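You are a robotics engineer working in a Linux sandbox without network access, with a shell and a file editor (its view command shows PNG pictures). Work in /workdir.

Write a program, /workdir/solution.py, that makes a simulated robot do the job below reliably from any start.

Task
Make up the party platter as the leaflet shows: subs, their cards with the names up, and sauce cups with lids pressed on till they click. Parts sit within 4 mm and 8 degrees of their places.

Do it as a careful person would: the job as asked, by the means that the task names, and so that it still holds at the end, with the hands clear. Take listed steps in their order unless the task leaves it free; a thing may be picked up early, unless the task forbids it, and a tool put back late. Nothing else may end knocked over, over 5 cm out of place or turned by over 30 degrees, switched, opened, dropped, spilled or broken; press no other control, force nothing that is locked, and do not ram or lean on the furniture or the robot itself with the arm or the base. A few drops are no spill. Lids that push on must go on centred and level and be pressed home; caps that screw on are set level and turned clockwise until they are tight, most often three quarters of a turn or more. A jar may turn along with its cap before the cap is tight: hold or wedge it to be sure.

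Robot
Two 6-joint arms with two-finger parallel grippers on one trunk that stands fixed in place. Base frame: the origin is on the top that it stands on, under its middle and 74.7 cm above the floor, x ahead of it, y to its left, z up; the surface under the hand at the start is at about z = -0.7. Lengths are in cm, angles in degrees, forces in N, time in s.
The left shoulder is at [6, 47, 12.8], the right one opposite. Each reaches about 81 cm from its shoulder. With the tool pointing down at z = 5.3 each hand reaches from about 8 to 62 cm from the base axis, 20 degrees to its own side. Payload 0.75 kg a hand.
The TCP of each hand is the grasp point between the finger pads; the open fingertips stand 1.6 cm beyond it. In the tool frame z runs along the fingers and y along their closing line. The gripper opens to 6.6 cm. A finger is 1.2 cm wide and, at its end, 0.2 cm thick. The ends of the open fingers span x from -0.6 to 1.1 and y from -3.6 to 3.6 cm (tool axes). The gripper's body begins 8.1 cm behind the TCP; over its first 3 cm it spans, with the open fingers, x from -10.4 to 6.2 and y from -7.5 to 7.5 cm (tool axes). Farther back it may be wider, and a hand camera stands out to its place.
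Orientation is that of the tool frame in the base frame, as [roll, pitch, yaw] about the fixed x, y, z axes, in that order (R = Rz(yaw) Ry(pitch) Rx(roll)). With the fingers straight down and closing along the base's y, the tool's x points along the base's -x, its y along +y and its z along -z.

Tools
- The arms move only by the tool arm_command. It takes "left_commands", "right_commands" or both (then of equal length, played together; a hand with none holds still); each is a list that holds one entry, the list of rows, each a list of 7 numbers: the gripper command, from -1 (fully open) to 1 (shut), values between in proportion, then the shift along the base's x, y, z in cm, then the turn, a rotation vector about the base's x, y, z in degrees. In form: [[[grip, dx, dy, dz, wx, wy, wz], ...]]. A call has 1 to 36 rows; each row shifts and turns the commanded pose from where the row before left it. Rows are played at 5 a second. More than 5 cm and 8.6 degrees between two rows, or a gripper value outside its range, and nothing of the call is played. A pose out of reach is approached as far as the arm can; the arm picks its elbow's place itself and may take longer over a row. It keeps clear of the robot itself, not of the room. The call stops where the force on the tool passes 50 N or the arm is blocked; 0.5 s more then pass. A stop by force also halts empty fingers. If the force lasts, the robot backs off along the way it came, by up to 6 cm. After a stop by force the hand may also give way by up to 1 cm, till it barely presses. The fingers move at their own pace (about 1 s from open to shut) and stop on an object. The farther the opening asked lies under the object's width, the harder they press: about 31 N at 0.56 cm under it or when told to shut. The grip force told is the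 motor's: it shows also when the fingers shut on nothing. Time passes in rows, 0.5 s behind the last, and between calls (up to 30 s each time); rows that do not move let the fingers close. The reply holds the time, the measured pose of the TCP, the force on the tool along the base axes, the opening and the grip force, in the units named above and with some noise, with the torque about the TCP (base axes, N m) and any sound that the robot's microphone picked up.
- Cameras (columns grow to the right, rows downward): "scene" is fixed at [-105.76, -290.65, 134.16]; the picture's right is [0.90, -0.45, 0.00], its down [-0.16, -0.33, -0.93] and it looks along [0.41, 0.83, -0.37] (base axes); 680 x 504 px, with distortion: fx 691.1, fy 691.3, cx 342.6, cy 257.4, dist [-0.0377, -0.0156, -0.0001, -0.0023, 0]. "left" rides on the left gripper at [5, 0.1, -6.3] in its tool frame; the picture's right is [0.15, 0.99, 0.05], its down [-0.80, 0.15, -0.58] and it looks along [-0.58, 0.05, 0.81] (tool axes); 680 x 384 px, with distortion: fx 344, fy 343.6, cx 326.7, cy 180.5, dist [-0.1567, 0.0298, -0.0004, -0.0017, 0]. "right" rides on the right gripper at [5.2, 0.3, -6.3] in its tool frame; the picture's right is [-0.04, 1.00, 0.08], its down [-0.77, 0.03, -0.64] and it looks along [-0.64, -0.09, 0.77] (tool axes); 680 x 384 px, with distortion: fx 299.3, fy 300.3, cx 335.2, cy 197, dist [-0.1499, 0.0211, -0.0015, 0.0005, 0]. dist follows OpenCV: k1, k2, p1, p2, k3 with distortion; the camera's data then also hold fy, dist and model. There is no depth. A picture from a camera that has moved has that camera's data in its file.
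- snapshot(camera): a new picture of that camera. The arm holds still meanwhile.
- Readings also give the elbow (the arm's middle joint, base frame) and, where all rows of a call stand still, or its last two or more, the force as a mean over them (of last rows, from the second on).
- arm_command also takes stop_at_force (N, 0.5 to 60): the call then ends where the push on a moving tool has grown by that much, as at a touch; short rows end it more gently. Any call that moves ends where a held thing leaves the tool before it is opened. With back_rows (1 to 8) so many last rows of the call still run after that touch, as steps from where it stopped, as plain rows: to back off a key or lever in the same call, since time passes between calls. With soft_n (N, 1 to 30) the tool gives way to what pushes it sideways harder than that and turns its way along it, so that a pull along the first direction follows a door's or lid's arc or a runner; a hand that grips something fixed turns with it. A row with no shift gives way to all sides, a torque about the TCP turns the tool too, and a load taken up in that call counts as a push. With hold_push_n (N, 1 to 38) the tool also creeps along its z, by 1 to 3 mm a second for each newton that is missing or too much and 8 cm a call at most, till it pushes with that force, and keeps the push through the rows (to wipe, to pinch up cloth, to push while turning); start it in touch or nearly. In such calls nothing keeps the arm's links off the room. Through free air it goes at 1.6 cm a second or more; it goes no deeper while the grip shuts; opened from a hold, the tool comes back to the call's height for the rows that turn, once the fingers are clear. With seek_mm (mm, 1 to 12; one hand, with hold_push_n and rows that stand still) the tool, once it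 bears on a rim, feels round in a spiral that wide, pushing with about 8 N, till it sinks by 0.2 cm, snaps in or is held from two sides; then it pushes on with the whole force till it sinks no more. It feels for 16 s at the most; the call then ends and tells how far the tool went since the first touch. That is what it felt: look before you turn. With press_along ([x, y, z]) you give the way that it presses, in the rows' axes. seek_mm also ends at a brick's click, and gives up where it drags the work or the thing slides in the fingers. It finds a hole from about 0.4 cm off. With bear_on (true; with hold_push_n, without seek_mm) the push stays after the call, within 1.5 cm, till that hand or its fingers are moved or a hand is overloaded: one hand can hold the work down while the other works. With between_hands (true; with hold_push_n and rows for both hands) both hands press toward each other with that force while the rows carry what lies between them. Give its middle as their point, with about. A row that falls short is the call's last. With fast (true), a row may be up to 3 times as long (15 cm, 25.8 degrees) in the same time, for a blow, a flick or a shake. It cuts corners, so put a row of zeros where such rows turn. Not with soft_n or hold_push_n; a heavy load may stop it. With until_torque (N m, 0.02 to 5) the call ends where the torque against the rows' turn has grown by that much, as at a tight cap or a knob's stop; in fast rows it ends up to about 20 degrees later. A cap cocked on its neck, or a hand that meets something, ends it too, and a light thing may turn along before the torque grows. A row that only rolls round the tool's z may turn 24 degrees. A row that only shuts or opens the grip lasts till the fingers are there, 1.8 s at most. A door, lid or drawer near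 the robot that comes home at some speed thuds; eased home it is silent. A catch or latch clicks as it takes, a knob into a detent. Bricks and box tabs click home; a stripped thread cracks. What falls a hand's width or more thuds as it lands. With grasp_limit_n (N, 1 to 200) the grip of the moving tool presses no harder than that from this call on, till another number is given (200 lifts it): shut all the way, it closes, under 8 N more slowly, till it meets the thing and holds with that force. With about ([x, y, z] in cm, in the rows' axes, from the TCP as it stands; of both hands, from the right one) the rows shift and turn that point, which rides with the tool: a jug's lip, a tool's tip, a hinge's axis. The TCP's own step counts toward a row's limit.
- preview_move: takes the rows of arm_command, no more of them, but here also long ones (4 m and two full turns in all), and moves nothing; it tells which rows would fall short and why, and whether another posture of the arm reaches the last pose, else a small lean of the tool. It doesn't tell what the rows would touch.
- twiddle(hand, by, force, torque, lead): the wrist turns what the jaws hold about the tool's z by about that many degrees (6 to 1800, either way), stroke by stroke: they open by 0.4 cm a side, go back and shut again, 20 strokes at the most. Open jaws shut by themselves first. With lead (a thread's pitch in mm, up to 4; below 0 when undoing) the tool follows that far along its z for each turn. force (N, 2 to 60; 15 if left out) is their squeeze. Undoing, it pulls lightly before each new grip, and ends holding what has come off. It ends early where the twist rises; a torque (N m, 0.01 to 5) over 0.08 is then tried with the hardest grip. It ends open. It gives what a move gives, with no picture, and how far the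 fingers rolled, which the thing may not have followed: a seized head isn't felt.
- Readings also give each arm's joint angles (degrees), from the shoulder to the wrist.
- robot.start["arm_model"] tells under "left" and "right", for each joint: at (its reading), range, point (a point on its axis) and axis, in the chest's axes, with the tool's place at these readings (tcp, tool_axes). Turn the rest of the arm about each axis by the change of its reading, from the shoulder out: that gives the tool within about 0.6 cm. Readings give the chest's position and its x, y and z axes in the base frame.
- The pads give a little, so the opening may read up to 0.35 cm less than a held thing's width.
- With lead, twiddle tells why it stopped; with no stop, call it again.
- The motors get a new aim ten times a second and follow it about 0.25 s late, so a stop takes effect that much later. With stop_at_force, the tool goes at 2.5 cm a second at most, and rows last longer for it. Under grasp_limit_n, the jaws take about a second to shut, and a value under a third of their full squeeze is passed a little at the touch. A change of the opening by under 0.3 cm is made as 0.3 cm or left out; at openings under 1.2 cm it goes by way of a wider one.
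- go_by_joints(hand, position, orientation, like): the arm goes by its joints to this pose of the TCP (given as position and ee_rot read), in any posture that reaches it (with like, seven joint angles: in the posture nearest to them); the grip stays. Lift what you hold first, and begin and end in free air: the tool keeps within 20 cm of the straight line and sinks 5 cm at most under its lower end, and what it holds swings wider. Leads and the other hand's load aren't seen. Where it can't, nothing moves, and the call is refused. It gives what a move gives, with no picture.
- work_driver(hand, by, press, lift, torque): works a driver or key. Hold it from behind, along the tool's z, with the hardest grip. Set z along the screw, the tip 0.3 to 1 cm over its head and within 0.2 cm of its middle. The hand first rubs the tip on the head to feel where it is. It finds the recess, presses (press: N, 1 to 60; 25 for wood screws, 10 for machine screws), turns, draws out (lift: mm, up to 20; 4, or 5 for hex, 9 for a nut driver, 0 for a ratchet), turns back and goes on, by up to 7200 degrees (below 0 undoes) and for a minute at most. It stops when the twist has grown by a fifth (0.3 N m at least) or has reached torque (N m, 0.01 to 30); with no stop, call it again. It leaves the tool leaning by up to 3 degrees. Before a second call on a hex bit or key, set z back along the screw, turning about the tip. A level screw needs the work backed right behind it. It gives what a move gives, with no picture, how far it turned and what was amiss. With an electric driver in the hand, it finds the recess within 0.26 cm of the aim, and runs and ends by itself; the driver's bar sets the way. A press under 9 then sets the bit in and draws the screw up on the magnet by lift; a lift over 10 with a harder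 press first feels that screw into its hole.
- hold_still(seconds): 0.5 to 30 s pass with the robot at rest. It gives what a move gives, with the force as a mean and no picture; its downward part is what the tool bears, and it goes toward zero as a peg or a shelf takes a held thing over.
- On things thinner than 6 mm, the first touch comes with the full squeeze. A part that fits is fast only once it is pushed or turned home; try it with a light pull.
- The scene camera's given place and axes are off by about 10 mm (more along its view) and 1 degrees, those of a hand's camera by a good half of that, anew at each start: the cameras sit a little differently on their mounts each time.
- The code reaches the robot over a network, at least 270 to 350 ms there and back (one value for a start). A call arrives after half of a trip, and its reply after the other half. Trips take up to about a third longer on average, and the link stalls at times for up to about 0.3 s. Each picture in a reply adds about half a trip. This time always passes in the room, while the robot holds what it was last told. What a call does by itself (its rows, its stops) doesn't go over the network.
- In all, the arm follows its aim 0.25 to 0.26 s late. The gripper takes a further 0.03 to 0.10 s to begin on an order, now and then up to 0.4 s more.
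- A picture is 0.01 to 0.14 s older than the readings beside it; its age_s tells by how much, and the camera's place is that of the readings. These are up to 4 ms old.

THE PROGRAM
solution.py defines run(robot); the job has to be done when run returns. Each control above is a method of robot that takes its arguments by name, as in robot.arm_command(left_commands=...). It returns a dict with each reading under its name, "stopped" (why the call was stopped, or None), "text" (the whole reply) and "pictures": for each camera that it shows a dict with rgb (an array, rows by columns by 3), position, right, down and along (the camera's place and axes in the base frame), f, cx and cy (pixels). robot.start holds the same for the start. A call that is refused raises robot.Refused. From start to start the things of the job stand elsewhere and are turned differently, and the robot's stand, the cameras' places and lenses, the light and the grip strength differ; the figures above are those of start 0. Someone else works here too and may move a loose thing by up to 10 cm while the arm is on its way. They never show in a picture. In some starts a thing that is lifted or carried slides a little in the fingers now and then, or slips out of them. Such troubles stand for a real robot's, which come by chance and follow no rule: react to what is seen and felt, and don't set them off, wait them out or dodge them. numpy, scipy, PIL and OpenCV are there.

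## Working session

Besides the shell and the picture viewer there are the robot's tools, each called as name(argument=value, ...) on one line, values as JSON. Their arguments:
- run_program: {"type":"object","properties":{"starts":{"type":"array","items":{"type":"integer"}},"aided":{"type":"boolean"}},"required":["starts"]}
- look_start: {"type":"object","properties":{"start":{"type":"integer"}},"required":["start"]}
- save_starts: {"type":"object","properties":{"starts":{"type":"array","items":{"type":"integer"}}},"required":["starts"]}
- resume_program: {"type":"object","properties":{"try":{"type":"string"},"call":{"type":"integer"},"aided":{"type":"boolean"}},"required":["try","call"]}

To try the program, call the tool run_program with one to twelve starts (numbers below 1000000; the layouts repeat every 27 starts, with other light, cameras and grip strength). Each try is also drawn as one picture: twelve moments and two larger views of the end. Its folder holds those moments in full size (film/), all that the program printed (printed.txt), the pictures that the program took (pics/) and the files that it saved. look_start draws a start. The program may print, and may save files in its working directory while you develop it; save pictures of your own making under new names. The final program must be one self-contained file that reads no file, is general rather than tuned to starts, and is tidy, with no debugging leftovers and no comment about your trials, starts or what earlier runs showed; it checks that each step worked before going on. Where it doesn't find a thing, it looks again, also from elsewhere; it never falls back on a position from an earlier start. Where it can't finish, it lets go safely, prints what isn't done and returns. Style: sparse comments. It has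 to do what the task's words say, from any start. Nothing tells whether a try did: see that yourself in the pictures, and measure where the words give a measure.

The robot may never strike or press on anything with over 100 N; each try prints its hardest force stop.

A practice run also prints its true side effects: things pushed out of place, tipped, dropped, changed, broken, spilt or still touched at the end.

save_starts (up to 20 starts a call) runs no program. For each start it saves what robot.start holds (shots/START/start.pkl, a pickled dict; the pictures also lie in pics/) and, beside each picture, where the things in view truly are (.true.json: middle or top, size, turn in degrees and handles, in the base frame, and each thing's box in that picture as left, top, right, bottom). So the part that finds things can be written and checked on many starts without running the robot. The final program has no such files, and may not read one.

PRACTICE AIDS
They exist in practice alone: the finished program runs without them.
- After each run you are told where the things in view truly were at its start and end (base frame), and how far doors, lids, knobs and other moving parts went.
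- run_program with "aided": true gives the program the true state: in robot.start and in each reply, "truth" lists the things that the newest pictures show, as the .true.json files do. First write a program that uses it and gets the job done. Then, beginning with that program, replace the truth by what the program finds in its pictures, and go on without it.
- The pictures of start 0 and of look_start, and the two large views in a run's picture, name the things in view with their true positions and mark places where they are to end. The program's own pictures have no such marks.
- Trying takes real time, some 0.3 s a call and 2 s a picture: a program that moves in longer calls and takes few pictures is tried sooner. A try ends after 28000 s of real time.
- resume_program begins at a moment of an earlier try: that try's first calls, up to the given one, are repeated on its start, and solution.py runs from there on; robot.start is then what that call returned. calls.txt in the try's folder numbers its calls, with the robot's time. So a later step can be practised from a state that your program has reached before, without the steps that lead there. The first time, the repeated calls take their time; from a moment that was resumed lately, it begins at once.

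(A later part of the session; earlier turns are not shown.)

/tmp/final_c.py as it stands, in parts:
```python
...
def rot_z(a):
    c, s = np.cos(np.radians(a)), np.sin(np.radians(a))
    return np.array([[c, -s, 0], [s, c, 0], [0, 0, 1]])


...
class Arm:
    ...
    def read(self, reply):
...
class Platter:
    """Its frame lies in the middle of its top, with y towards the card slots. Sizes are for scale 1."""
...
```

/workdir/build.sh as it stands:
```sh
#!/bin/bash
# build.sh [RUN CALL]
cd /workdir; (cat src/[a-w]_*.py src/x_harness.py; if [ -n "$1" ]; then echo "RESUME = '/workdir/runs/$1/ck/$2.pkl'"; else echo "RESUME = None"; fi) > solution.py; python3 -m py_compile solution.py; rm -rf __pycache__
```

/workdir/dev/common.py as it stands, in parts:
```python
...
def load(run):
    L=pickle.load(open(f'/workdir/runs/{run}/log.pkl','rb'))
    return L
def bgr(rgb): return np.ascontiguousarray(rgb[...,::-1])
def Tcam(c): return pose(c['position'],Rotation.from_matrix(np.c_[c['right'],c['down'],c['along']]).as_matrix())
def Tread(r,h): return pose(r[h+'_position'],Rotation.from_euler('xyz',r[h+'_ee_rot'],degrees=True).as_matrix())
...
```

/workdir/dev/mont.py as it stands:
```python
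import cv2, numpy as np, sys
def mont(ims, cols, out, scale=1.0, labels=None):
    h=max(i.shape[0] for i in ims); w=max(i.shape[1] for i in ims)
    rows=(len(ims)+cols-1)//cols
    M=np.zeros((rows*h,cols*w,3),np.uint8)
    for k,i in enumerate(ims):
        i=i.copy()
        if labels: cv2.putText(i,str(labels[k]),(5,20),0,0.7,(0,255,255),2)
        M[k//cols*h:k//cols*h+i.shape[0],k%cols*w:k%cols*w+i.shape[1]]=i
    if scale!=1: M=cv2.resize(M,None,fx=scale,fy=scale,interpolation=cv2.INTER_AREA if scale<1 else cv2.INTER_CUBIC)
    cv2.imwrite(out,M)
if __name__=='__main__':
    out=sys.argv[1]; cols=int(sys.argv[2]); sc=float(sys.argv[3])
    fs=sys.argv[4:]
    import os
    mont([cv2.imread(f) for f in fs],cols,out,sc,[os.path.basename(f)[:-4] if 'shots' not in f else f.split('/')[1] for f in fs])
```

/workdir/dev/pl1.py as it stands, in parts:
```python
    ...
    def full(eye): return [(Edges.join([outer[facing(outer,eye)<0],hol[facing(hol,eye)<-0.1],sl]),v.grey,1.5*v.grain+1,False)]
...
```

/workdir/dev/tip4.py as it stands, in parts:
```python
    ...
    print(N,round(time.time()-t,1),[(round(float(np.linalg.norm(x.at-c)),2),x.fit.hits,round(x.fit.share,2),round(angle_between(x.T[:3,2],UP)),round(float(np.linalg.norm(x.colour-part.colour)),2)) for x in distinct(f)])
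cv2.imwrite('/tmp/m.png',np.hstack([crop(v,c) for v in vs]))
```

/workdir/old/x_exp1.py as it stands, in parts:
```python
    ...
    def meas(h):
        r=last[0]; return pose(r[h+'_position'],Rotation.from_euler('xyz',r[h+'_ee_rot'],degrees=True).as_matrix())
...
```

run_program(starts=[240,241,242,243,244,245,246,247,248,249,250,251])

```text
start 240: the program ran to its end; ended at 1813 s after 870 calls; force stops 0; side effects: none; picture: runs/058_start240/film.png
truly, at the start (base frame, cm): party platter middle [40.5, -1.2, 0.4], turned -97.0 degrees; ham sub middle [17.4, 16.4, 2.0], turned -148.0 degrees; ham sub middle [43.2, 21.4, 3.2], turned -8.0 degrees; ham card middle [50.2, -29.2, 3.7], turned 107.0 degrees; turkey sub middle [24.5, 34.9, 2.7], turned -175.0 degrees; turkey sub middle [59.4, 36.3, 2.7], turned -169.0 degrees; turkey card middle [54.5, -27.9, 3.7], turned 107.0 degrees; veggie sub middle [40.6, 37.8, 3.2], turned -171.0 degrees; veggie sub middle [31.2, 23.8, 3.2], turned -152.0 degrees; veggie card middle [45.8, -30.6, 3.7], turned 107.0 degrees; marinara sauce cup middle [5.6, -12.5, 1.3], turned -13.0 degrees; garlic sauce cup middle [21.8, -27.8, 1.3], turned 100.0 degrees; pesto sauce cup middle [11.5, 0.3, 1.3], turned 19.0 degrees; honey mustard sauce cup middle [29.6, -22.0, 1.3], turned -129.0 degrees; sauce lid middle [23.3, -44.5, 0.0], turned 117.0 degrees; sauce lid middle [67.7, -29.3, 0.0], turned 15.0 degrees
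truly, at the end (base frame, cm): party platter middle [40.5, -1.2, 0.4], turned -98.0 degrees; ham sub middle [40.5, 8.8, 2.4], turned -97.0 degrees; ham sub middle [47.7, 7.9, 2.4], turned -97.0 degrees; ham card middle [52.2, 7.2, 3.7], turned 82.0 degrees; turkey sub middle [46.4, -1.9, 2.4], turned -98.0 degrees; turkey sub middle [39.4, -1.1, 2.4], turned 83.0 degrees; turkey card middle [51.5, -2.6, 3.7], turned -98.0 degrees; veggie sub middle [45.0, -11.8, 2.4], turned 82.0 degrees; veggie sub middle [38.0, -10.9, 2.4], turned 82.0 degrees; veggie card middle [50.2, -12.6, 3.7], turned 82.0 degrees; marinara sauce cup middle [33.3, 10.9, 1.7], turned -73.0 degrees; garlic sauce cup middle [32.5, 3.5, 1.7], turned 76.0 degrees; pesto sauce cup middle [31.4, -3.9, 1.7], turned 3.0 degrees; honey mustard sauce cup middle [30.6, -11.4, 1.7], turned -154.0 degrees; sauce lid middle [31.4, -3.9, 3.3], turned -162.0 degrees; sauce lid middle [30.6, -11.4, 3.3], turned -83.0 degrees
Trying again: the marinara cup doesn't sit right
Trying again: the lid of the pesto cup didn't click
The platter is made up.

start 241: the program ran to its end; ended at 1629 s after 800 calls; force stops 0; side effects: none; picture: runs/058_start241/film.png
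truly, at the start (base frame, cm): party platter middle [41.2, -9.9, 0.2], turned -83.0 degrees; ham sub middle [20.7, -9.5, 1.7], turned -76.0 degrees; ham sub middle [32.5, 37.0, 2.5], turned 125.0 degrees; ham card middle [49.4, -35.9, 3.5], turned 86.0 degrees; turkey sub middle [17.6, 12.0, 1.7], turned 102.0 degrees; turkey sub middle [50.6, 38.0, 1.7], turned 21.0 degrees; turkey card middle [44.9, -35.6, 3.5], turned 86.0 degrees; veggie sub middle [34.8, 23.8, 3.0], turned 66.0 degrees; veggie sub middle [19.2, 29.1, 3.0], turned 118.0 degrees; veggie card middle [53.9, -36.2, 3.5], turned 86.0 degrees; garlic sauce cup middle [33.8, -37.2, 1.0], turned -50.0 degrees; pesto sauce cup middle [65.9, -44.7, 1.0], turned -54.0 degrees; honey mustard sauce cup middle [37.8, -49.7, 1.0], turned 15.0 degrees; sauce lid middle [19.8, -49.1, -0.2], turned 163.0 degrees; sauce lid middle [52.2, -58.2, -0.2], turned 169.0 degrees; sauce lid middle [62.6, -32.8, -0.2], turned 101.0 degrees
truly, at the end (base frame, cm): party platter middle [41.2, -9.9, 0.2], turned -83.0 degrees; ham sub middle [38.9, -0.4, 2.1], turned -84.0 degrees; ham sub middle [45.7, 0.4, 2.1], turned -83.0 degrees; ham card middle [50.5, 1.0, 3.5], turned -83.0 degrees; turkey sub middle [40.0, -10.0, 2.1], turned 97.0 degrees; turkey sub middle [46.9, -9.4, 2.1], turned -84.0 degrees; turkey card middle [51.6, -8.8, 3.5], turned -83.0 degrees; veggie sub middle [48.1, -19.2, 2.1], turned 96.0 degrees; veggie sub middle [41.2, -19.7, 2.1], turned 97.0 degrees; veggie card middle [52.8, -18.5, 3.5], turned 96.0 degrees; marinara sauce cup middle [31.5, 0.2, 1.4], turned -130.0 degrees; garlic sauce cup middle [32.2, -7.4, 1.4], turned -24.0 degrees; pesto sauce cup middle [33.3, -14.5, 1.4],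 turned 74.0 degrees; honey mustard sauce cup middle [34.0, -22.1, 1.4], turned 50.0 degrees; sauce lid middle [34.0, -22.1, 3.0], turned 147.0 degrees; sauce lid middle [32.2, -7.4, 3.0], turned -110.0 degrees
The platter is made up.

start 242: the program ran to its end; ended at 1452 s after 689 calls; force stops 0; side effects: none; picture: runs/058_start242/film.png
truly, at the start (base frame, cm): party platter middle [36.1, -13.5, 0.1], turned -96.0 degrees; ham sub middle [17.2, 20.5, 3.0], turned 64.0 degrees; ham sub middle [34.8, 37.0, 1.8], turned 78.0 degrees; ham card middle [45.3, -40.7, 3.6], turned -100.0 degrees; turkey sub middle [16.5, 0.6, 1.8], turned 9.0 degrees; turkey sub middle [45.8, 33.5, 1.8], turned -40.0 degrees; turkey card middle [36.0, -39.0, 3.6], turned -100.0 degrees; veggie sub middle [35.5, 13.7, 3.0], turned -105.0 degrees; veggie sub middle [20.3, 33.9, 3.0], turned 73.0 degrees; veggie card middle [40.7, -39.8, 3.6], turned 80.0 degrees; garlic sauce cup middle [59.7, -44.5, 1.0], turned 178.0 degrees; pesto sauce cup middle [27.9, -35.1, 1.0], turned -75.0 degrees; honey mustard sauce cup middle [12.7, -24.9, 1.0], turned 83.0 degrees; sauce lid middle [20.3, -58.1, -0.3], turned -139.0 degrees; sauce lid middle [46.1, -57.7, -0.3], turned -76.0 degrees; sauce lid middle [61.2, -31.4, -0.3], turned -52.0 degrees
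truly, at the end (base frame, cm): party platter middle [36.1, -13.5, 0.1], turned -96.0 degrees; ham sub middle [43.0, -3.9, 2.2], turned -96.0 degrees; ham sub middle [35.9, -3.2, 2.2], turned 84.0 degrees; ham card middle [48.2, -4.5, 3.6], turned 84.0 degrees; turkey sub middle [42.1, -14.2, 2.2], turned 85.0 degrees; turkey sub middle [34.8, -13.4, 2.2], turned -96.0 degrees; turkey card middle [47.2, -14.7, 3.6], turned -96.0 degrees; veggie sub middle [41.2, -24.4, 2.2], turned -95.0 degrees; veggie sub middle [33.9, -23.7, 2.2], turned 84.0 degrees; veggie card middle [46.2, -24.7, 3.6], turned 84.0 degrees; marinara sauce cup middle [28.5, -1.2, 1.4], turned 100.0 degrees; garlic sauce cup middle [27.5, -8.9, 1.4], turned 172.0 degrees; pesto sauce cup middle [26.8, -16.7, 1.4], turned -65.0 degrees; honey mustard sauce cup middle [26.0, -24.2, 1.4], turned 41.0 degrees; sauce lid middle [26.8, -16.7, 3.1], turned -85.0 degrees; sauce lid middle [27.5, -8.9, 3.1], turned 0.0 degrees
The platter is made up.

start 243: the program ran to its end; ended at 1470 s after 724 calls; force stops 0; side effects: none; picture: runs/058_start243/film.png
truly, at the start (base frame, cm): party platter middle [35.4, -4.3, 0.1], turned -88.0 degrees; ham sub middle [12.6, -1.2, 1.8], turned 5.0 degrees; ham sub middle [41.6, 50.3, 1.8], turned -160.0 degrees; ham card middle [41.7, -28.9, 3.6], turned -102.0 degrees; turkey sub middle [31.3, 20.2, 3.0], turned 2.0 degrees; turkey sub middle [41.3, 20.1, 3.0], turned 88.0 degrees; turkey card middle [51.0, -30.9, 3.6], turned -102.0 degrees; veggie sub middle [43.7, 31.0, 3.0], turned 176.0 degrees; veggie sub middle [24.3, 34.8, 3.0], turned 32.0 degrees; veggie card middle [46.3, -29.9, 3.6], turned -102.0 degrees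; marinara sauce cup middle [28.2, -60.7, 1.0], turned -17.0 degrees; garlic sauce cup middle [19.7, -35.0, 1.0], turned -59.0 degrees; pesto sauce cup middle [17.9, -9.0, 1.0], turned -93.0 degrees; honey mustard sauce cup middle [18.8, -26.7, 1.0], turned -168.0 degrees; sauce lid middle [25.4, -48.9, -0.2], turned -170.0 degrees; sauce lid middle [59.9, -48.9, -0.2], turned 13.0 degrees
truly, at the end (base frame, cm): party platter middle [35.4, -4.4, 0.1], turned -88.0 degrees; ham sub middle [41.0, 6.1, 2.2], turned -88.0 degrees; ham sub middle [33.5, 5.7, 2.2], turned -88.0 degrees; ham card middle [46.2, 6.3, 3.6], turned 92.0 degrees; turkey sub middle [41.3, -4.2, 2.2], turned 91.0 degrees; turkey sub middle [34.2, -4.4, 2.2], turned 92.0 degrees; turkey card middle [46.5, -4.1, 3.6], turned 92.0 degrees; veggie sub middle [34.5, -14.9, 2.2], turned -88.0 degrees; veggie sub middle [41.7, -14.5, 2.2], turned -88.0 degrees; veggie card middle [46.8, -14.4, 3.6], turned -88.0 degrees; marinara sauce cup middle [26.0, 6.8, 1.5], turned 0.0 degrees; garlic sauce cup middle [26.2, -0.9, 1.5], turned -11.0 degrees; pesto sauce cup middle [26.5, -8.6, 1.5], turned -98.0 degrees; honey mustard sauce cup middle [26.8, -16.4, 1.5], turned 179.0 degrees; sauce lid middle [26.5, -8.6, 3.1], turned -78.0 degrees; sauce lid middle [26.8, -16.4, 3.1], turned 90.0 degrees
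Trying again: the ham sub doesn't sit right
The platter is made up.

start 244: the program ran to its end; ended at 1390 s after 685 calls; force stops 0; side effects: none; picture: runs/058_start244/film.png
truly, at the start (base frame, cm): party platter middle [34.7, 16.3, 0.7], turned -79.0 degrees; ham sub middle [34.0, 43.8, 3.5], turned -124.0 degrees; ham sub middle [24.8, 60.5, 3.5], turned 48.0 degrees; ham card middle [49.8, -8.6, 4.2], turned -83.0 degrees; turkey sub middle [24.0, 43.2, 3.5], turned 97.0 degrees; turkey sub middle [44.7, 48.8, 3.5], turned -38.0 degrees; turkey card middle [45.0, -9.2, 4.2], turned -83.0 degrees; veggie sub middle [44.8, 59.4, 3.5], turned -169.0 degrees; veggie sub middle [15.0, 20.7, 2.3], turned -75.0 degrees; veggie card middle [40.3, -9.7, 4.2], turned 97.0 degrees; marinara sauce cup middle [30.2, -14.1, 1.6], turned 14.0 degrees; garlic sauce cup middle [39.4, -28.4, 1.6], turned -46.0 degrees; pesto sauce cup middle [15.4, -30.4, 1.6], turned 154.0 degrees; honey mustard sauce cup middle [18.6, -13.2, 1.6], turned 174.0 degrees; sauce lid middle [16.2, 2.8, 0.3], turned -47.0 degrees; sauce lid middle [29.4, -27.5, 0.3], turned 7.0 degrees
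truly, at the end (base frame, cm): party platter middle [34.7, 16.4, 0.7], turned -78.0 degrees; ham sub middle [38.7, 27.9, 2.8], turned 101.0 degrees; ham sub middle [31.1, 26.4, 2.8], turned -78.0 degrees; ham card middle [43.5, 28.9, 4.2], turned -78.0 degrees; turkey sub middle [40.7, 17.6, 2.8], turned 102.0 degrees; turkey sub middle [33.5, 16.1, 2.8], turned -79.0 degrees; turkey card middle [45.8, 18.7, 4.2], turned -79.0 degrees; veggie sub middle [35.5, 5.8, 2.8], turned 101.0 degrees; veggie sub middle [42.7, 7.5, 2.8], turned -79.0 degrees; veggie card middle [47.6, 8.3, 4.2], turned 102.0 degrees; marinara sauce cup middle [23.3, 26.1, 2.0], turned 123.0 degrees; garlic sauce cup middle [25.0, 18.5, 2.0], turned 161.0 degrees; pesto sauce cup middle [26.6, 10.7, 2.0], turned -52.0 degrees; honey mustard sauce cup middle [28.2, 3.1, 2.0], turned 148.0 degrees; sauce lid middle [23.3, 26.1, 3.7], turned 3.0 degrees; sauce lid middle [25.0, 18.5, 3.7], turned -119.0 degrees
The platter is made up.

start 245: the program ran to its end; ended at 1483 s after 727 calls; force stops 0; side effects: none; picture: runs/058_start245/film.png
truly, at the start (base frame, cm): party platter middle [35.2, -11.0, 0.2], turned -92.0 degrees; ham sub middle [37.3, 40.3, 2.3], turned 161.0 degrees; ham sub middle [41.0, 27.5, 3.0], turned -11.0 degrees; ham card middle [37.2, -37.0, 3.7], turned 85.0 degrees; turkey sub middle [37.6, 16.7, 3.0], turned -108.0 degrees; turkey sub middle [18.5, 27.7, 2.6], turned -8.0 degrees; turkey card middle [46.6, -37.9, 3.7], turned -95.0 degrees; veggie sub middle [54.9, 21.0, 1.9], turned 4.0 degrees; veggie sub middle [15.3, 9.8, 1.9], turned -148.0 degrees; veggie card middle [41.9, -37.5, 3.7], turned 85.0 degrees; garlic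 sauce cup middle [26.6, -43.7, 1.1], turned 71.0 degrees; pesto sauce cup middle [12.2, -7.5, 1.1], turned 149.0 degrees; honey mustard sauce cup middle [19.0, -50.5, 1.1], turned 94.0 degrees; sauce lid middle [25.0, -61.9, -0.2], turned -91.0 degrees; sauce lid middle [27.7, -33.6, -0.2], turned 26.0 degrees; sauce lid middle [46.2, -58.7, -0.2], turned 62.0 degrees
truly, at the end (base frame, cm): party platter middle [35.2, -11.0, 0.2], turned -92.0 degrees; ham sub middle [34.4, -0.6, 2.3], turned 88.0 degrees; ham sub middle [41.7, -1.1, 2.3], turned -92.0 degrees; ham card middle [47.0, -1.1, 3.7], turned -92.0 degrees; turkey sub middle [34.0, -10.9, 2.3], turned 88.0 degrees; turkey sub middle [41.2, -11.3, 2.3], turned -92.0 degrees; turkey card middle [46.2, -11.3, 3.7], turned -92.0 degrees; veggie sub middle [33.6, -21.2, 2.3], turned -92.0 degrees; veggie sub middle [40.8, -21.4, 2.3], turned -92.0 degrees; veggie card middle [45.9, -21.5, 3.7], turned 88.0 degrees; marinara sauce cup middle [26.7, 0.8, 1.5], turned 118.0 degrees; garlic sauce cup middle [26.5, -6.9, 1.5], turned 91.0 degrees; pesto sauce cup middle [26.1, -14.4, 1.5], turned 109.0 degrees; honey mustard sauce cup middle [25.9, -22.1, 1.5], turned -50.0 degrees; sauce lid middle [26.1, -14.4, 3.2], turned -4.0 degrees; sauce lid middle [26.7, 0.8, 3.2], turned 53.0 degrees
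Trying again: the turkey sub wasn't between the fingers
The platter is made up.

start 246: the program ran to its end; ended at 1445 s after 705 calls; force stops 0; side effects: none; picture: runs/058_start246/film.png
truly, at the start (base frame, cm): party platter middle [31.3, 7.6, 0.7], turned 1.0 degrees; ham sub middle [16.4, 35.0, 2.4], turned -107.0 degrees; ham sub middle [33.4, 44.5, 3.6], turned -76.0 degrees; ham card middle [52.2, -12.7, 4.3], turned -88.0 degrees; turkey sub middle [30.5, 25.7, 3.6], turned 4.0 degrees; turkey sub middle [48.2, 52.6, 2.4], turned 121.0 degrees; turkey card middle [47.4, -12.9, 4.3], turned -88.0 degrees; veggie sub middle [56.8, 40.9, 2.4], turned 113.0 degrees; veggie sub middle [27.2, 37.9, 3.6], turned 143.0 degrees; veggie card middle [42.6, -13.1, 4.3], turned 92.0 degrees; marinara sauce cup middle [27.7, -19.1, 1.6], turned -55.0 degrees; pesto sauce cup middle [63.6, -28.1, 1.6], turned -5.0 degrees; honey mustard sauce cup middle [37.7, -21.1, 1.6], turned -101.0 degrees; sauce lid middle [18.9, -37.1, 0.3], turned -147.0 degrees; sauce lid middle [26.6, -28.5, 0.3], turned 173.0 degrees; sauce lid middle [50.5, -25.2, 0.3], turned -87.0 degrees
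truly, at the end (base frame, cm): party platter middle [31.1, 7.7, 0.7], turned 1.0 degrees; ham sub middle [20.6, 13.7, 2.9], turned -179.0 degrees; ham sub middle [20.7, 6.0, 2.9], turned 2.0 degrees; ham card middle [20.4, 18.7, 4.3], turned 1.0 degrees; turkey sub middle [31.1, 6.4, 2.9], turned 1.0 degrees; turkey sub middle [30.9, 13.9, 2.9], turned -179.0 degrees; turkey card middle [30.9, 19.2, 4.3], turned 1.0 degrees; veggie sub middle [41.7, 6.6, 2.9], turned 1.0 degrees; veggie sub middle [41.5, 14.2, 2.9], turned -178.0 degrees; veggie card middle [41.4, 19.5, 4.3], turned -179.0 degrees; marinara sauce cup middle [19.5, -1.7, 2.1], turned -17.0 degrees; garlic sauce cup middle [27.6, -1.6, 2.1], turned -169.0 degrees; pesto sauce cup middle [35.5, -1.2, 2.1], turned 13.0 degrees; honey mustard sauce cup middle [43.1, -1.3, 2.1], turned -92.0 degrees; sauce lid middle [43.1, -1.3, 3.8], turned 34.0 degrees; sauce lid middle [35.5, -1.2, 3.8], turned 146.0 degrees
The platter is made up.

start 247: the program ran to its end; ended at 1734 s after 870 calls; force stops 0; side effects: none; picture: runs/058_start247/film.png
truly, at the start (base frame, cm): party platter middle [40.7, -1.1, 0.0], turned 92.0 degrees; ham sub middle [17.3, 23.9, 1.7], turned 143.0 degrees; ham sub middle [45.4, 26.5, 2.9], turned -179.0 degrees; ham card middle [42.8, -29.5, 3.5], turned 102.0 degrees; turkey sub middle [19.3, 37.4, 1.7], turned 65.0 degrees; turkey sub middle [55.2, 33.4, 1.7], turned 17.0 degrees; turkey card middle [52.1, -27.5, 3.5], turned 102.0 degrees; veggie sub middle [35.3, 35.3, 2.9], turned 53.0 degrees; veggie sub middle [35.2, 23.1, 2.9], turned 13.0 degrees; veggie card middle [47.5, -28.5, 3.5], turned 102.0 degrees; marinara sauce cup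 middle [12.1, -12.7, 0.9], turned -24.0 degrees; garlic sauce cup middle [62.4, -33.4, 0.9], turned 101.0 degrees; pesto sauce cup middle [27.7, -36.4, 0.9], turned 118.0 degrees; sauce lid middle [29.0, -50.0, -0.4], turned -92.0 degrees; sauce lid middle [50.8, -47.3, -0.4], turned 46.0 degrees; sauce lid middle [25.2, -23.7, -0.4], turned -110.0 degrees
truly, at the end (base frame, cm): party platter middle [40.7, -1.1, 0.0], turned 92.0 degrees; ham sub middle [34.9, -11.8, 2.1], turned -88.0 degrees; ham sub middle [42.4, -11.3, 2.1], turned 92.0 degrees; ham card middle [29.8, -11.8, 3.5], turned 92.0 degrees; turkey sub middle [34.6, -1.2, 2.1], turned 92.0 degrees; turkey sub middle [42.1, -1.1, 2.1], turned -88.0 degrees; turkey card middle [29.4, -1.4, 3.5], turned 92.0 degrees; veggie sub middle [34.1, 9.1, 2.1], turned -87.0 degrees; veggie sub middle [41.5, 9.4, 2.1], turned -88.0 degrees; veggie card middle [29.0, 8.8, 3.5], turned -88.0 degrees; marinara sauce cup middle [50.1, -12.5, 1.3], turned -61.0 degrees; garlic sauce cup middle [49.8, -4.7, 1.3], turned 158.0 degrees; pesto sauce cup middle [49.5, 3.0, 1.3], turned -29.0 degrees; honey mustard sauce cup middle [49.2, 11.0, 1.3], turned 179.0 degrees; sauce lid middle [49.8, -4.7, 3.0], turned 112.0 degrees; sauce lid middle [50.1, -12.5, 3.0], turned 78.0 degrees
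Trying again: the fingers don't get round the turkey sub
The platter is made up.

start 248: the program ran to its end; ended at 1428 s after 696 calls; force stops 0; side effects: none; picture: runs/058_start248/film.png
truly, at the start (base frame, cm): party platter middle [32.7, -4.6, 0.6], turned -96.0 degrees; ham sub middle [12.0, 1.6, 2.2], turned -90.0 degrees; ham sub middle [43.2, 31.4, 3.4], turned 68.0 degrees; ham card middle [45.8, -27.9, 4.0], turned 91.0 degrees; turkey sub middle [51.6, 28.5, 2.9], turned -11.0 degrees; turkey sub middle [40.7, 19.6, 3.4], turned 49.0 degrees; turkey card middle [41.1, -27.9, 4.0], turned 91.0 degrees; veggie sub middle [33.8, 30.5, 3.4], turned -125.0 degrees; veggie sub middle [23.4, 26.7, 3.4], turned 106.0 degrees; veggie card middle [36.4, -28.0, 4.0], turned 91.0 degrees; marinara sauce cup middle [33.3, -49.2, 1.5], turned 10.0 degrees; garlic sauce cup middle [7.4, -29.0, 1.5], turned -108.0 degrees; pesto sauce cup middle [2.2, -12.1, 1.5], turned -104.0 degrees; honey mustard sauce cup middle [25.8, -26.5, 1.5], turned -84.0 degrees; sauce lid middle [20.7, -53.5, 0.2], turned 96.0 degrees; sauce lid middle [22.9, -39.5, 0.2], turned 34.0 degrees
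truly, at the end (base frame, cm): party platter middle [32.7, -4.6, 0.6], turned -96.0 degrees; ham sub middle [39.8, 4.9, 2.6], turned -97.0 degrees; ham sub middle [32.6, 5.7, 2.6], turned 84.0 degrees; ham card middle [44.9, 4.4, 4.0], turned -96.0 degrees; turkey sub middle [31.5, -4.5, 2.6], turned -96.0 degrees; turkey sub middle [38.6, -5.4, 2.6], turned 84.0 degrees; turkey card middle [43.5, -5.8, 4.0], turned -96.0 degrees; veggie sub middle [37.5, -15.5, 2.6], turned 84.0 degrees; veggie sub middle [30.4, -14.7, 2.6], turned -96.0 degrees; veggie card middle [42.7, -15.9, 4.0], turned 84.0 degrees; marinara sauce cup middle [25.1, 7.6, 1.9], turned 65.0 degrees; garlic sauce cup middle [24.3, 0.0, 1.9], turned 170.0 degrees; pesto sauce cup middle [23.6, -7.6, 1.9], turned -126.0 degrees; honey mustard sauce cup middle [22.7, -15.2, 1.9], turned -96.0 degrees; sauce lid middle [22.7, -15.2, 3.5], turned 172.0 degrees; sauce lid middle [24.3, 0.0, 3.5], turned 58.0 degrees
The platter is made up.

start 249: the program ran to its end; ended at 1459 s after 726 calls; force stops 0; side effects: none; picture: runs/058_start249/film.png
truly, at the start (base frame, cm): party platter middle [40.6, -7.0, 0.4], turned -68.0 degrees; ham sub middle [32.0, 33.4, 3.2], turned 29.0 degrees; ham sub middle [20.2, 31.9, 3.2], turned 152.0 degrees; ham card middle [42.0, -36.5, 3.6], turned -74.0 degrees; turkey sub middle [29.9, 16.4, 3.2], turned -169.0 degrees; turkey sub middle [52.2, 30.2, 2.6], turned 21.0 degrees; turkey card middle [50.3, -34.2, 3.6], turned 106.0 degrees; veggie sub middle [18.0, 6.5, 2.0], turned 126.0 degrees; veggie sub middle [18.9, 21.7, 2.0], turned -92.0 degrees; veggie card middle [46.1, -35.4, 3.6], turned -74.0 degrees; marinara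 sauce cup middle [24.1, -24.5, 1.3], turned -132.0 degrees; pesto sauce cup middle [37.3, -59.3, 1.3], turned 79.0 degrees; honey mustard sauce cup middle [19.0, -6.0, 1.3], turned -114.0 degrees; sauce lid middle [30.8, -49.0, 0.1], turned 140.0 degrees; sauce lid middle [34.1, -41.8, 0.1], turned 175.0 degrees; sauce lid middle [55.2, -51.6, 0.1], turned -142.0 degrees
truly, at the end (base frame, cm): party platter middle [40.5, -6.7, 0.4], turned -68.0 degrees; ham sub middle [35.8, 1.6, 2.3], turned -68.0 degrees; ham sub middle [42.1, 4.1, 2.3], turned 113.0 degrees; ham card middle [46.6, 5.9, 3.6], turned -68.0 degrees; turkey sub middle [39.4, -7.2, 2.3], turned 113.0 degrees; turkey sub middle [45.6, -4.6, 2.3], turned -68.0 degrees; turkey card middle [49.8, -2.8, 3.6], turned 112.0 degrees; veggie sub middle [42.8, -15.8, 2.3], turned 113.0 degrees; veggie sub middle [49.2, -13.3, 2.3], turned -68.0 degrees; veggie card middle [53.5, -11.6, 3.6], turned -68.0 degrees; marinara sauce cup middle [28.8, -0.1, 1.6], turned -154.0 degrees; garlic sauce cup middle [31.5, -6.7, 1.6], turned -138.0 degrees; pesto sauce cup middle [34.4, -13.2, 1.6], turned 102.0 degrees; honey mustard sauce cup middle [37.1, -19.5, 1.6], turned -129.0 degrees; sauce lid middle [34.4, -13.2, 3.2], turned -151.0 degrees; sauce lid middle [31.5, -6.7, 3.2], turned -125.0 degrees
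Trying again: the garlic cup doesn't sit right
The platter is made up.

start 250: the program ran to its end; ended at 1476 s after 717 calls; force stops 0; side effects: none; picture: runs/058_start250/film.png
truly, at the start (base frame, cm): party platter middle [40.7, -14.3, 0.7], turned -86.0 degrees; ham sub middle [21.4, 31.9, 3.4], turned 107.0 degrees; ham sub middle [32.0, 12.4, 3.4], turned 38.0 degrees; ham card middle [40.8, -38.0, 4.0], turned -110.0 degrees; turkey sub middle [20.4, 16.9, 3.4], turned -109.0 degrees; turkey sub middle [44.2, 27.4, 3.4], turned -95.0 degrees; turkey card middle [45.0, -39.5, 4.0], turned 70.0 degrees; veggie sub middle [56.5, 16.2, 2.2], turned 165.0 degrees; veggie sub middle [19.7, -2.3, 2.2], turned 111.0 degrees; veggie card middle [49.3, -41.1, 4.0], turned -110.0 degrees; marinara sauce cup middle [18.0, -28.7, 1.5], turned -108.0 degrees; pesto sauce cup middle [35.4, -45.5, 1.5], turned -10.0 degrees; honey mustard sauce cup middle [33.4, -37.0, 1.5], turned 64.0 degrees; sauce lid middle [25.4, -60.8, 0.3], turned 132.0 degrees; sauce lid middle [42.7, -64.8, 0.3], turned -156.0 degrees; sauce lid middle [22.2, -49.9, 0.3], turned -130.0 degrees
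truly, at the end (base frame, cm): party platter middle [40.7, -14.2, 0.7], turned -85.0 degrees; ham sub middle [45.8, -3.9, 2.6], turned -86.0 degrees; ham sub middle [38.7, -4.6, 2.6], turned -85.0 degrees; ham card middle [50.5, -3.5, 4.0], turned 94.0 degrees; turkey sub middle [46.4, -13.7, 2.6], turned -85.0 degrees; turkey sub middle [39.4, -14.4, 2.6], turned -86.0 degrees; turkey card middle [51.3, -13.4, 4.0], turned 94.0 degrees; veggie sub middle [40.3, -23.9, 2.6], turned -85.0 degrees; veggie sub middle [47.3, -23.6, 2.6], turned 94.0 degrees; veggie card middle [52.3, -23.1, 4.0], turned -85.0 degrees; marinara sauce cup middle [31.2, -3.9, 1.9], turned -150.0 degrees; garlic sauce cup middle [31.8, -11.2, 1.9], turned -54.0 degrees; pesto sauce cup middle [32.4, -18.7, 1.9], turned 16.0 degrees; honey mustard sauce cup middle [33.2, -26.0, 1.9], turned 90.0 degrees; sauce lid middle [31.2, -3.9, 3.5], turned -142.0 degrees; sauce lid middle [31.8, -11.2, 3.5], turned -62.0 degrees
The platter is made up.

start 251: the program ran to its end; ended at 1495 s after 730 calls; force stops 0; side effects: none; picture: runs/058_start251/film.png
truly, at the start (base frame, cm): party platter middle [37.7, 7.9, 0.8], turned -89.0 degrees; ham sub middle [33.0, 30.4, 3.5], turned 71.0 degrees; ham sub middle [16.6, 30.0, 3.0], turned 142.0 degrees; ham card middle [43.1, -15.9, 4.1], turned 114.0 degrees; turkey sub middle [24.0, 30.6, 3.5], turned 93.0 degrees; turkey sub middle [48.4, 47.8, 2.4], turned 143.0 degrees; turkey card middle [39.0, -17.7, 4.1], turned -66.0 degrees; veggie sub middle [43.5, 31.5, 3.5], turned -158.0 degrees; veggie sub middle [33.5, 50.6, 3.2], turned 114.0 degrees; veggie card middle [47.2, -14.1, 4.1], turned -66.0 degrees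; marinara sauce cup middle [17.0, 4.7, 1.7], turned -73.0 degrees; garlic sauce cup middle [56.1, -37.0, 1.7], turned -51.0 degrees; pesto sauce cup middle [49.2, -31.2, 1.7], turned -19.0 degrees; honey mustard sauce cup middle [33.1, -28.6, 1.7], turned -180.0 degrees; sauce lid middle [19.4, -10.1, 0.4], turned -30.0 degrees; sauce lid middle [24.2, -24.8, 0.4], turned 113.0 degrees
truly, at the end (base frame, cm): party platter middle [37.6, 7.7, 0.8], turned -89.0 degrees; ham sub middle [43.2, 17.6, 2.8], turned 91.0 degrees; ham sub middle [36.3, 17.4, 2.8], turned 91.0 degrees; ham card middle [48.2, 17.5, 4.1], turned 91.0 degrees; turkey sub middle [43.2, 7.9, 2.8], turned 91.0 degrees; turkey sub middle [36.3, 7.8, 2.8], turned 91.0 degrees; turkey card middle [47.8, 7.8, 4.1], turned 91.0 degrees; veggie sub middle [36.7, -1.9, 2.8], turned 91.0 degrees; veggie sub middle [43.4, -1.7, 2.8], turned -89.0 degrees; veggie card middle [48.2, -1.9, 4.1], turned -89.0 degrees; garlic sauce cup middle [29.1, 11.1, 2.1], turned -150.0 degrees; pesto sauce cup middle [29.3, 4.1, 2.1], turned 6.0 degrees; honey mustard sauce cup middle [29.2, -3.4, 2.1], turned -167.0 degrees; sauce lid middle [29.1, 11.1, 3.6], turned 127.0 degrees; sauce lid middle [29.0, 18.7, 3.6], turned 8.0 degrees; sauce lid middle [29.3, 4.1, 3.6], turned 128.0 degrees
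Trying again: the turkey card wasn't between the fingers
Trying again: the marinara cup doesn't sit right
The platter is made up.
```

```bash
cd /workdir && grep -h "Trying" runs/041_*/printed.txt runs/0{38,39,40}_*/out.txt | sed 's/\(ham\|turkey\|veggie\|marinara\|garlic\|pesto\|honey mustard\) //' | cut -c1-60 | sort | uniq -c | sort -rn | head -6; cd dev; cat > meas.py <<'E'
from common import *
from scipy.optimize import least_squares
D={240:"40.5 -1.2 -98 40.5 8.8 47.7 7.9 52.2 7.2 46.4 -1.9 39.4 -1.1 51.5 -2.6 45.0 -11.8 38.0 -10.9 50.2 -12.6 33.3 10.9 32.5 3.5 31.4 -3.9 30.6 -11.4",
241:"41.2 -9.9 -83 38.9 -0.4 45.7 0.4 50.5 1.0 40.0 -10.0 46.9 -9.4 51.6 -8.8 48.1 -19.2 41.2 -19.7 52.8 -18.5 31.5 0.2 32.2 -7.4 33.3 -14.5 34.0 -22.1",
242:"36.1 -13.5 -96 43.0 -3.9 35.9 -3.2 48.2 -4.5 42.1 -14.2 34.8 -13.4 47.2 -14.7 41.2 -24.4 33.9 -23.7 46.2 -24.7 28.5 -1.2 27.5 -8.9 26.8 -16.7 26.0 -24.2",
243:"35.4 -4.4 -88 41.0 6.1 33.5 5.7 46.2 6.3 41.3 -4.2 34.2 -4.4 46.5 -4.1 34.5 -14.9 41.7 -14.5 46.8 -14.4 26.0 6.8 26.2 -0.9 26.5 -8.6 26.8 -16.4",
244:"34.7 16.4 -78 38.7 27.9 31.1 26.4 43.5 28.9 40.7 17.6 33.5 16.1 45.8 18.7 35.5 5.8 42.7 7.5 47.6 8.3 23.3 26.1 25.0 18.5 26.6 10.7 28.2 3.1",
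245:"35.2 -11.0 -92 34.4 -0.6 41.7 -1.1 47.0 -1.1 34.0 -10.9 41.2 -11.3 46.2 -11.3 33.6 -21.2 40.8 -21.4 45.9 -21.5 26.7 0.8 26.5 -6.9 26.1 -14.4 25.9 -22.1",
246:"31.1 7.7 1 20.6 13.7 20.7 6.0 20.4 18.7 31.1 6.4 30.9 13.9 30.9 19.2 41.7 6.6 41.5 14.2 41.4 19.5 19.5 -1.7 27.6 -1.6 35.5 -1.2 43.1 -1.3",
247:"40.7 -1.1 92 34.9 -11.8 42.4 -11.3 29.8 -11.8 34.6 -1.2 42.1 -1.1 29.4 -1.4 34.1 9.1 41.5 9.4 29.0 8.8 50.1 -12.5 49.8 -4.7 49.5 3.0 49.2 11.0",
248:"32.7 -4.6 -96 39.8 4.9 32.6 5.7 44.9 4.4 31.5 -4.5 38.6 -5.4 43.5 -5.8 37.5 -15.5 30.4 -14.7 42.7 -15.9 25.1 7.6 24.3 0.0 23.6 -7.6 22.7 -15.2",
249:"40.5 -6.7 -68 35.8 1.6 42.1 4.1 46.6 5.9 39.4 -7.2 45.6 -4.6 49.8 -2.8 42.8 -15.8 49.2 -13.3 53.5 -11.6 28.8 -0.1 31.5 -6.7 34.4 -13.2 37.1 -19.5",
250:"40.7 -14.2 -85 45.8 -3.9 38.7 -4.6 50.5 -3.5 46.4 -13.7 39.4 -14.4 51.3 -13.4 40.3 -23.9 47.3 -23.6 52.3 -23.1 31.2 -3.9 31.8 -11.2 32.4 -18.7 33.2 -26.0",
251:"37.6 7.7 -89 43.2 17.6 36.3 17.4 48.2 17.5 43.2 7.9 36.3 7.8 47.8 7.8 36.7 -1.9 43.4 -1.7 48.2 -1.9 29.0 18.7 29.1 11.1 29.3 4.1 29.2 -3.4"}
N=np.array([p for k in range(3) for p in [*Platter.POCKETS[k],Platter.SLOTS[k]]]+list(Platter.WELLS))[:,:2]
for s,d in D.items():
    v=np.array(d.split(),float); P=v[3:].reshape(-1,2)
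    def res(x):
        Q=(P-v[:2])@rot_z(v[2]+x[0])[:2,:2]; k=np.linalg.norm(Q[:,None]-N*x[1],axis=2).argmin(1); return (Q-N[k]*x[1]).ravel()
    x=least_squares(res,[0,.95],bounds=([-.5,.8],[.5,1.1])).x; e=np.linalg.norm(res(x).reshape(-1,2),axis=1)*10
    print(s,x.round(3),'subs %.1f cards %.1f cups %.1f'%(e[[0,1,3,4,6,7]].max(),e[[2,5,8]].max(),e[9:].max()))
E
python3 meas.py; cd ..; python3 - <<'E'
import glob,json,os,cv2,numpy as np,sys
sys.path.insert(0,'dev')
src=open('dev/meas.py').read(); D=eval(src[src.index('{'):src.index('}')+1]); tiles=[]
for s,d in D.items():
    v=np.array(d.split(),float); P=np.c_[v[3:].reshape(-1,2)[9:],np.full(4,3.5)]
    fs=sorted([f for f in glob.glob(f'runs/058_start{s}/pics/*.png') if 'scene' not in f],key=lambda f:int(os.path.basename(f).split('_')[0]))
    n=[int(os.path.basename(f).split('_')[0]) for f in fs]; k=max(i for i in range(1,len(n)) if n[i]-n[i-1]>12); row=[]
    for p in P:
        best=None
        for f in fs[k:]:
            j=json.load(open(f[:-3]+'json')); q=np.array([j['right'],j['down'],j['along']])@(p-j['position']); x,y=q[:2]/q[2]; r2=x*x+y*y; g=1+j['dist'][0]*r2+j['dist'][1]*r2*r2
            u=(x*g*j['f']+j['cx'],y*g*j['f']+j['cy'])
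            if q[2]<3 or not(20<u[0]<660 and 15<u[1]<370): continue
            r=int(5.2*j['f']/np.linalg.norm(q)); im=cv2.resize(cv2.getRectSubPix(cv2.imread(f),(2*r,2*r),tuple(map(float,u))),(104,104),interpolation=cv2.INTER_AREA)
            sc=(im[30:74,30:74].max(2)>60).mean()*(1+r/200)*min(1,u[1]/r+.3)
            if best is None or sc>best[0]: best=(sc,im)
        row.append(best[1] if best else np.zeros((104,104,3),np.uint8))
    t=np.hstack(row+[np.full((104,8,3),255,np.uint8)]); cv2.putText(t,str(s),(2,14),0,.5,(0,255,255),1); tiles.append(t)
cv2.imwrite('/tmp/m.png',np.vstack([np.hstack(tiles[i:i+3]) for i in range(0,12,3)]))
E
```

```text
      6 Trying again: the sub doesn't sit right
      3 Trying again: the cup doesn't sit right
      2 Trying again: the sub wasn't gripped
      2 Trying again: the cup can't be put down as it is held
      2 Trying again: stopped in row 6 (right hand): the force on th
      2 Trying again: stopped in row 5 (left hand): the held thing l
240 [0.5  0.97] subs 1.3 cards 3.3 cups 2.4
241 [-0.41  0.95] subs 2.4 cards 1.7 cups 2.4
242 [0.44 0.99] subs 1.3 cards 1.5 cups 2.2
243 [0.06 1.  ] subs 3.1 cards 1.5 cups 1.5
244 [-0.41  1.01] subs 2.6 cards 2.9 cups 1.8
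245 [-0.23  0.99] subs 1.4 cards 3.5 cups 1.5
246 [0.48 1.02] subs 1.8 cards 1.8 cups 2.5
247 [0.1  1.01] subs 1.4 cards 1.3 cups 1.6
248 [-0.01  0.99] subs 1.9 cards 1.8 cups 2.1
249 [0.38 0.91] subs 2.2 cards 2.7 cups 2.1
250 [-0.16  0.95] subs 2.1 cards 1.6 cups 1.3
251 [-0.33  0.94] subs 2.2 cards 2.8 cups 1.7grep: runs/038_*/out.txt: No such file or directory
```

View /tmp/m.png

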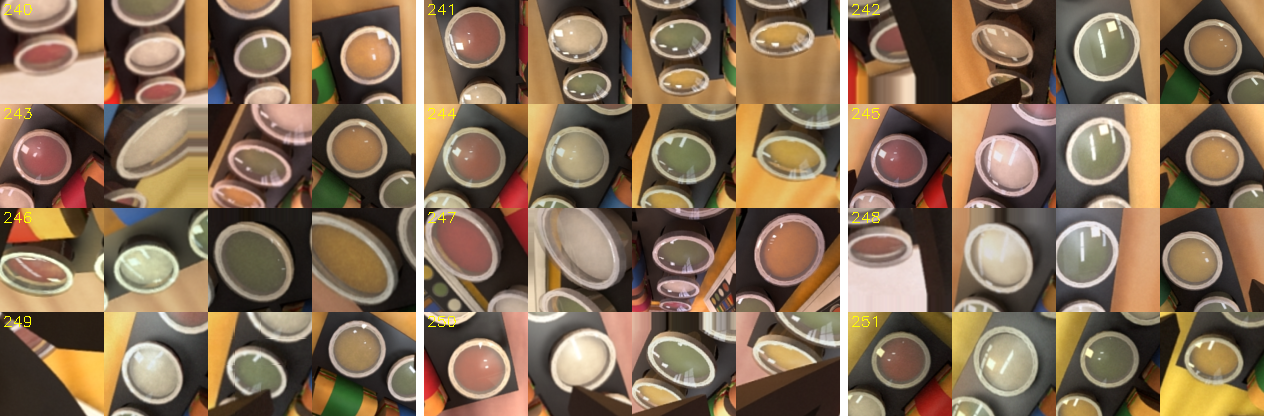

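```bash
cd /workdir && f=""; for s in 249 242; do for p in $(ls runs/058_start$s/pics | grep png | grep -v scene | sort -n | tail -3); do f="$f runs/058_start$s/pics/$p"; done; done; python3 dev/mont.py /tmp/m.png 3 0.6 $f; ./build.sh
```

```text
(no output)
```

View /tmp/m.png

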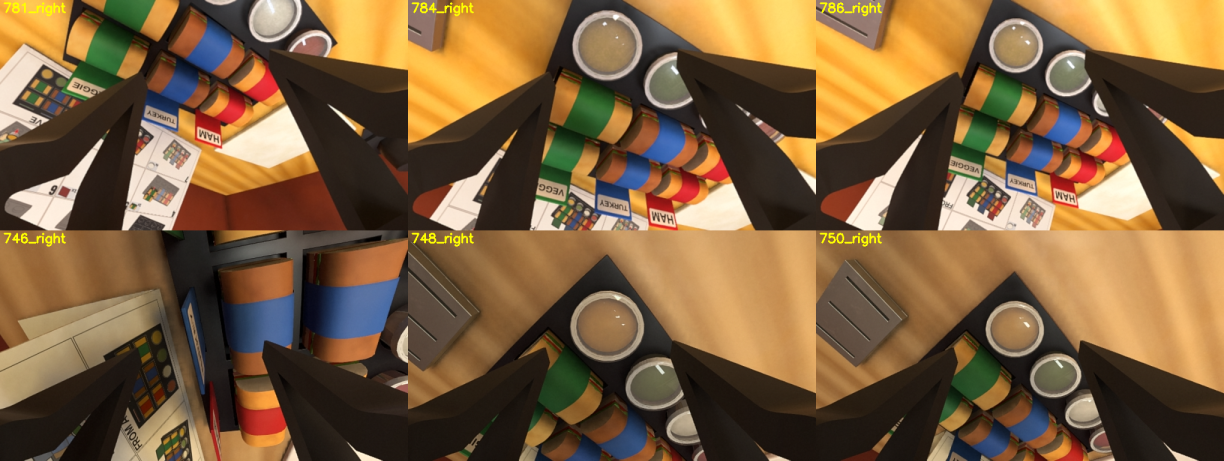

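run_program(starts=[234,240], aided=true)

```text
start 234: the program ran to its end; ended at 1610 s after 790 calls; force stops 0; side effects: none; picture: runs/059_start234/film.png
truly, at the start (base frame, cm): party platter middle [38.7, 16.0, 0.7], turned -90.0 degrees; ham sub middle [24.0, 42.0, 3.3], turned 173.0 degrees; ham sub middle [40.2, 41.9, 3.7], turned 120.0 degrees; ham card middle [42.5, -10.2, 4.2], turned -101.0 degrees; turkey sub middle [44.0, 53.4, 3.7], turned 35.0 degrees; turkey sub middle [54.4, 52.8, 3.2], turned 174.0 degrees; turkey card middle [47.2, -11.2, 4.2], turned 79.0 degrees; veggie sub middle [52.7, 41.4, 3.4], turned -64.0 degrees; veggie sub middle [20.9, 51.8, 2.4], turned 118.0 degrees; veggie card middle [52.0, -12.1, 4.2], turned -101.0 degrees; marinara sauce cup middle [42.4, -20.1, 1.6], turned 41.0 degrees; garlic sauce cup middle [15.9, 10.3, 1.6], turned 92.0 degrees; pesto sauce cup middle [32.9, -6.4, 1.6], turned 13.0 degrees; honey mustard sauce cup middle [9.2, -21.1, 1.6], turned -180.0 degrees; sauce lid middle [20.2, -28.9, 0.3], turned -122.0 degrees; sauce lid middle [12.5, -9.0, 0.3], turned -10.0 degrees
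truly, at the end (base frame, cm): party platter middle [38.7, 16.0, 0.7], turned -90.0 degrees; ham sub middle [37.4, 26.5, 2.8], turned 89.0 degrees; ham sub middle [44.9, 26.5, 2.8], turned 90.0 degrees; ham card middle [50.1, 26.5, 4.2], turned -90.0 degrees; turkey sub middle [37.4, 16.0, 2.8], turned -90.0 degrees; turkey sub middle [44.8, 16.1, 2.8], turned 90.0 degrees; turkey card middle [50.0, 16.1, 4.2], turned 90.0 degrees; veggie sub middle [44.9, 5.5, 2.8], turned -90.0 degrees; veggie sub middle [37.3, 5.6, 2.8], turned 90.0 degrees; veggie card middle [50.1, 5.4, 4.3], turned -90.0 degrees; marinara sauce cup middle [29.7, 28.0, 2.1], turned 130.0 degrees; garlic sauce cup middle [29.5, 20.1, 2.1], turned 130.0 degrees; pesto sauce cup middle [29.6, 12.1, 2.1], turned 27.0 degrees; honey mustard sauce cup middle [29.5, 4.1, 2.1], turned 142.0 degrees; sauce lid middle [29.5, 20.1, 3.8], turned 56.0 degrees; sauce lid middle [29.7, 28.0, 3.8], turned 43.0 degrees
The platter is made up.

start 240: the program ran to its end; ended at 2116 s after 962 calls; force stops 0; side effects: none; picture: runs/059_start240/film.png
truly, at the start (base frame, cm): party platter middle [40.5, -1.2, 0.4], turned -97.0 degrees; ham sub middle [17.4, 16.4, 2.0], turned -148.0 degrees; ham sub middle [43.2, 21.4, 3.2], turned -8.0 degrees; ham card middle [50.2, -29.2, 3.7], turned 107.0 degrees; turkey sub middle [24.5, 34.9, 2.7], turned -175.0 degrees; turkey sub middle [59.4, 36.3, 2.7], turned -169.0 degrees; turkey card middle [54.5, -27.9, 3.7], turned 107.0 degrees; veggie sub middle [40.6, 37.8, 3.2], turned -171.0 degrees; veggie sub middle [31.2, 23.8, 3.2], turned -152.0 degrees; veggie card middle [45.8, -30.6, 3.7], turned 107.0 degrees; marinara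 sauce cup middle [5.6, -12.5, 1.3], turned -13.0 degrees; garlic sauce cup middle [21.8, -27.8, 1.3], turned 100.0 degrees; pesto sauce cup middle [11.5, 0.3, 1.3], turned 19.0 degrees; honey mustard sauce cup middle [29.6, -22.0, 1.3], turned -129.0 degrees; sauce lid middle [23.3, -44.5, 0.0], turned 117.0 degrees; sauce lid middle [67.7, -29.3, 0.0], turned 15.0 degrees
truly, at the end (base frame, cm): party platter middle [40.5, -1.3, 0.4], turned -98.0 degrees; ham sub middle [40.6, 8.9, 2.4], turned -97.0 degrees; ham sub middle [47.7, 7.8, 2.4], turned -97.0 degrees; ham card middle [52.4, 7.3, 3.8], turned 82.0 degrees; turkey sub middle [46.3, -2.0, 2.4], turned -97.0 degrees; turkey sub middle [39.3, -1.2, 2.4], turned 83.0 degrees; turkey card middle [50.9, -2.6, 3.7], turned -98.0 degrees; veggie sub middle [45.1, -11.9, 2.4], turned 83.0 degrees; veggie sub middle [38.0, -11.1, 2.4], turned 82.0 degrees; veggie card middle [49.9, -12.5, 3.7], turned 82.0 degrees; marinara sauce cup middle [33.3, 10.9, 1.7], turned -88.0 degrees; garlic sauce cup middle [32.6, 3.5, 1.7], turned 168.0 degrees; pesto sauce cup middle [31.3, -4.1, 1.7], turned 3.0 degrees; honey mustard sauce cup middle [30.6, -11.3, 1.7], turned -144.0 degrees; sauce lid middle [30.6, -11.3, 3.3], turned -177.0 degrees; sauce lid middle [32.6, 3.5, 3.3], turned 146.0 degrees
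The platter is made up.
```

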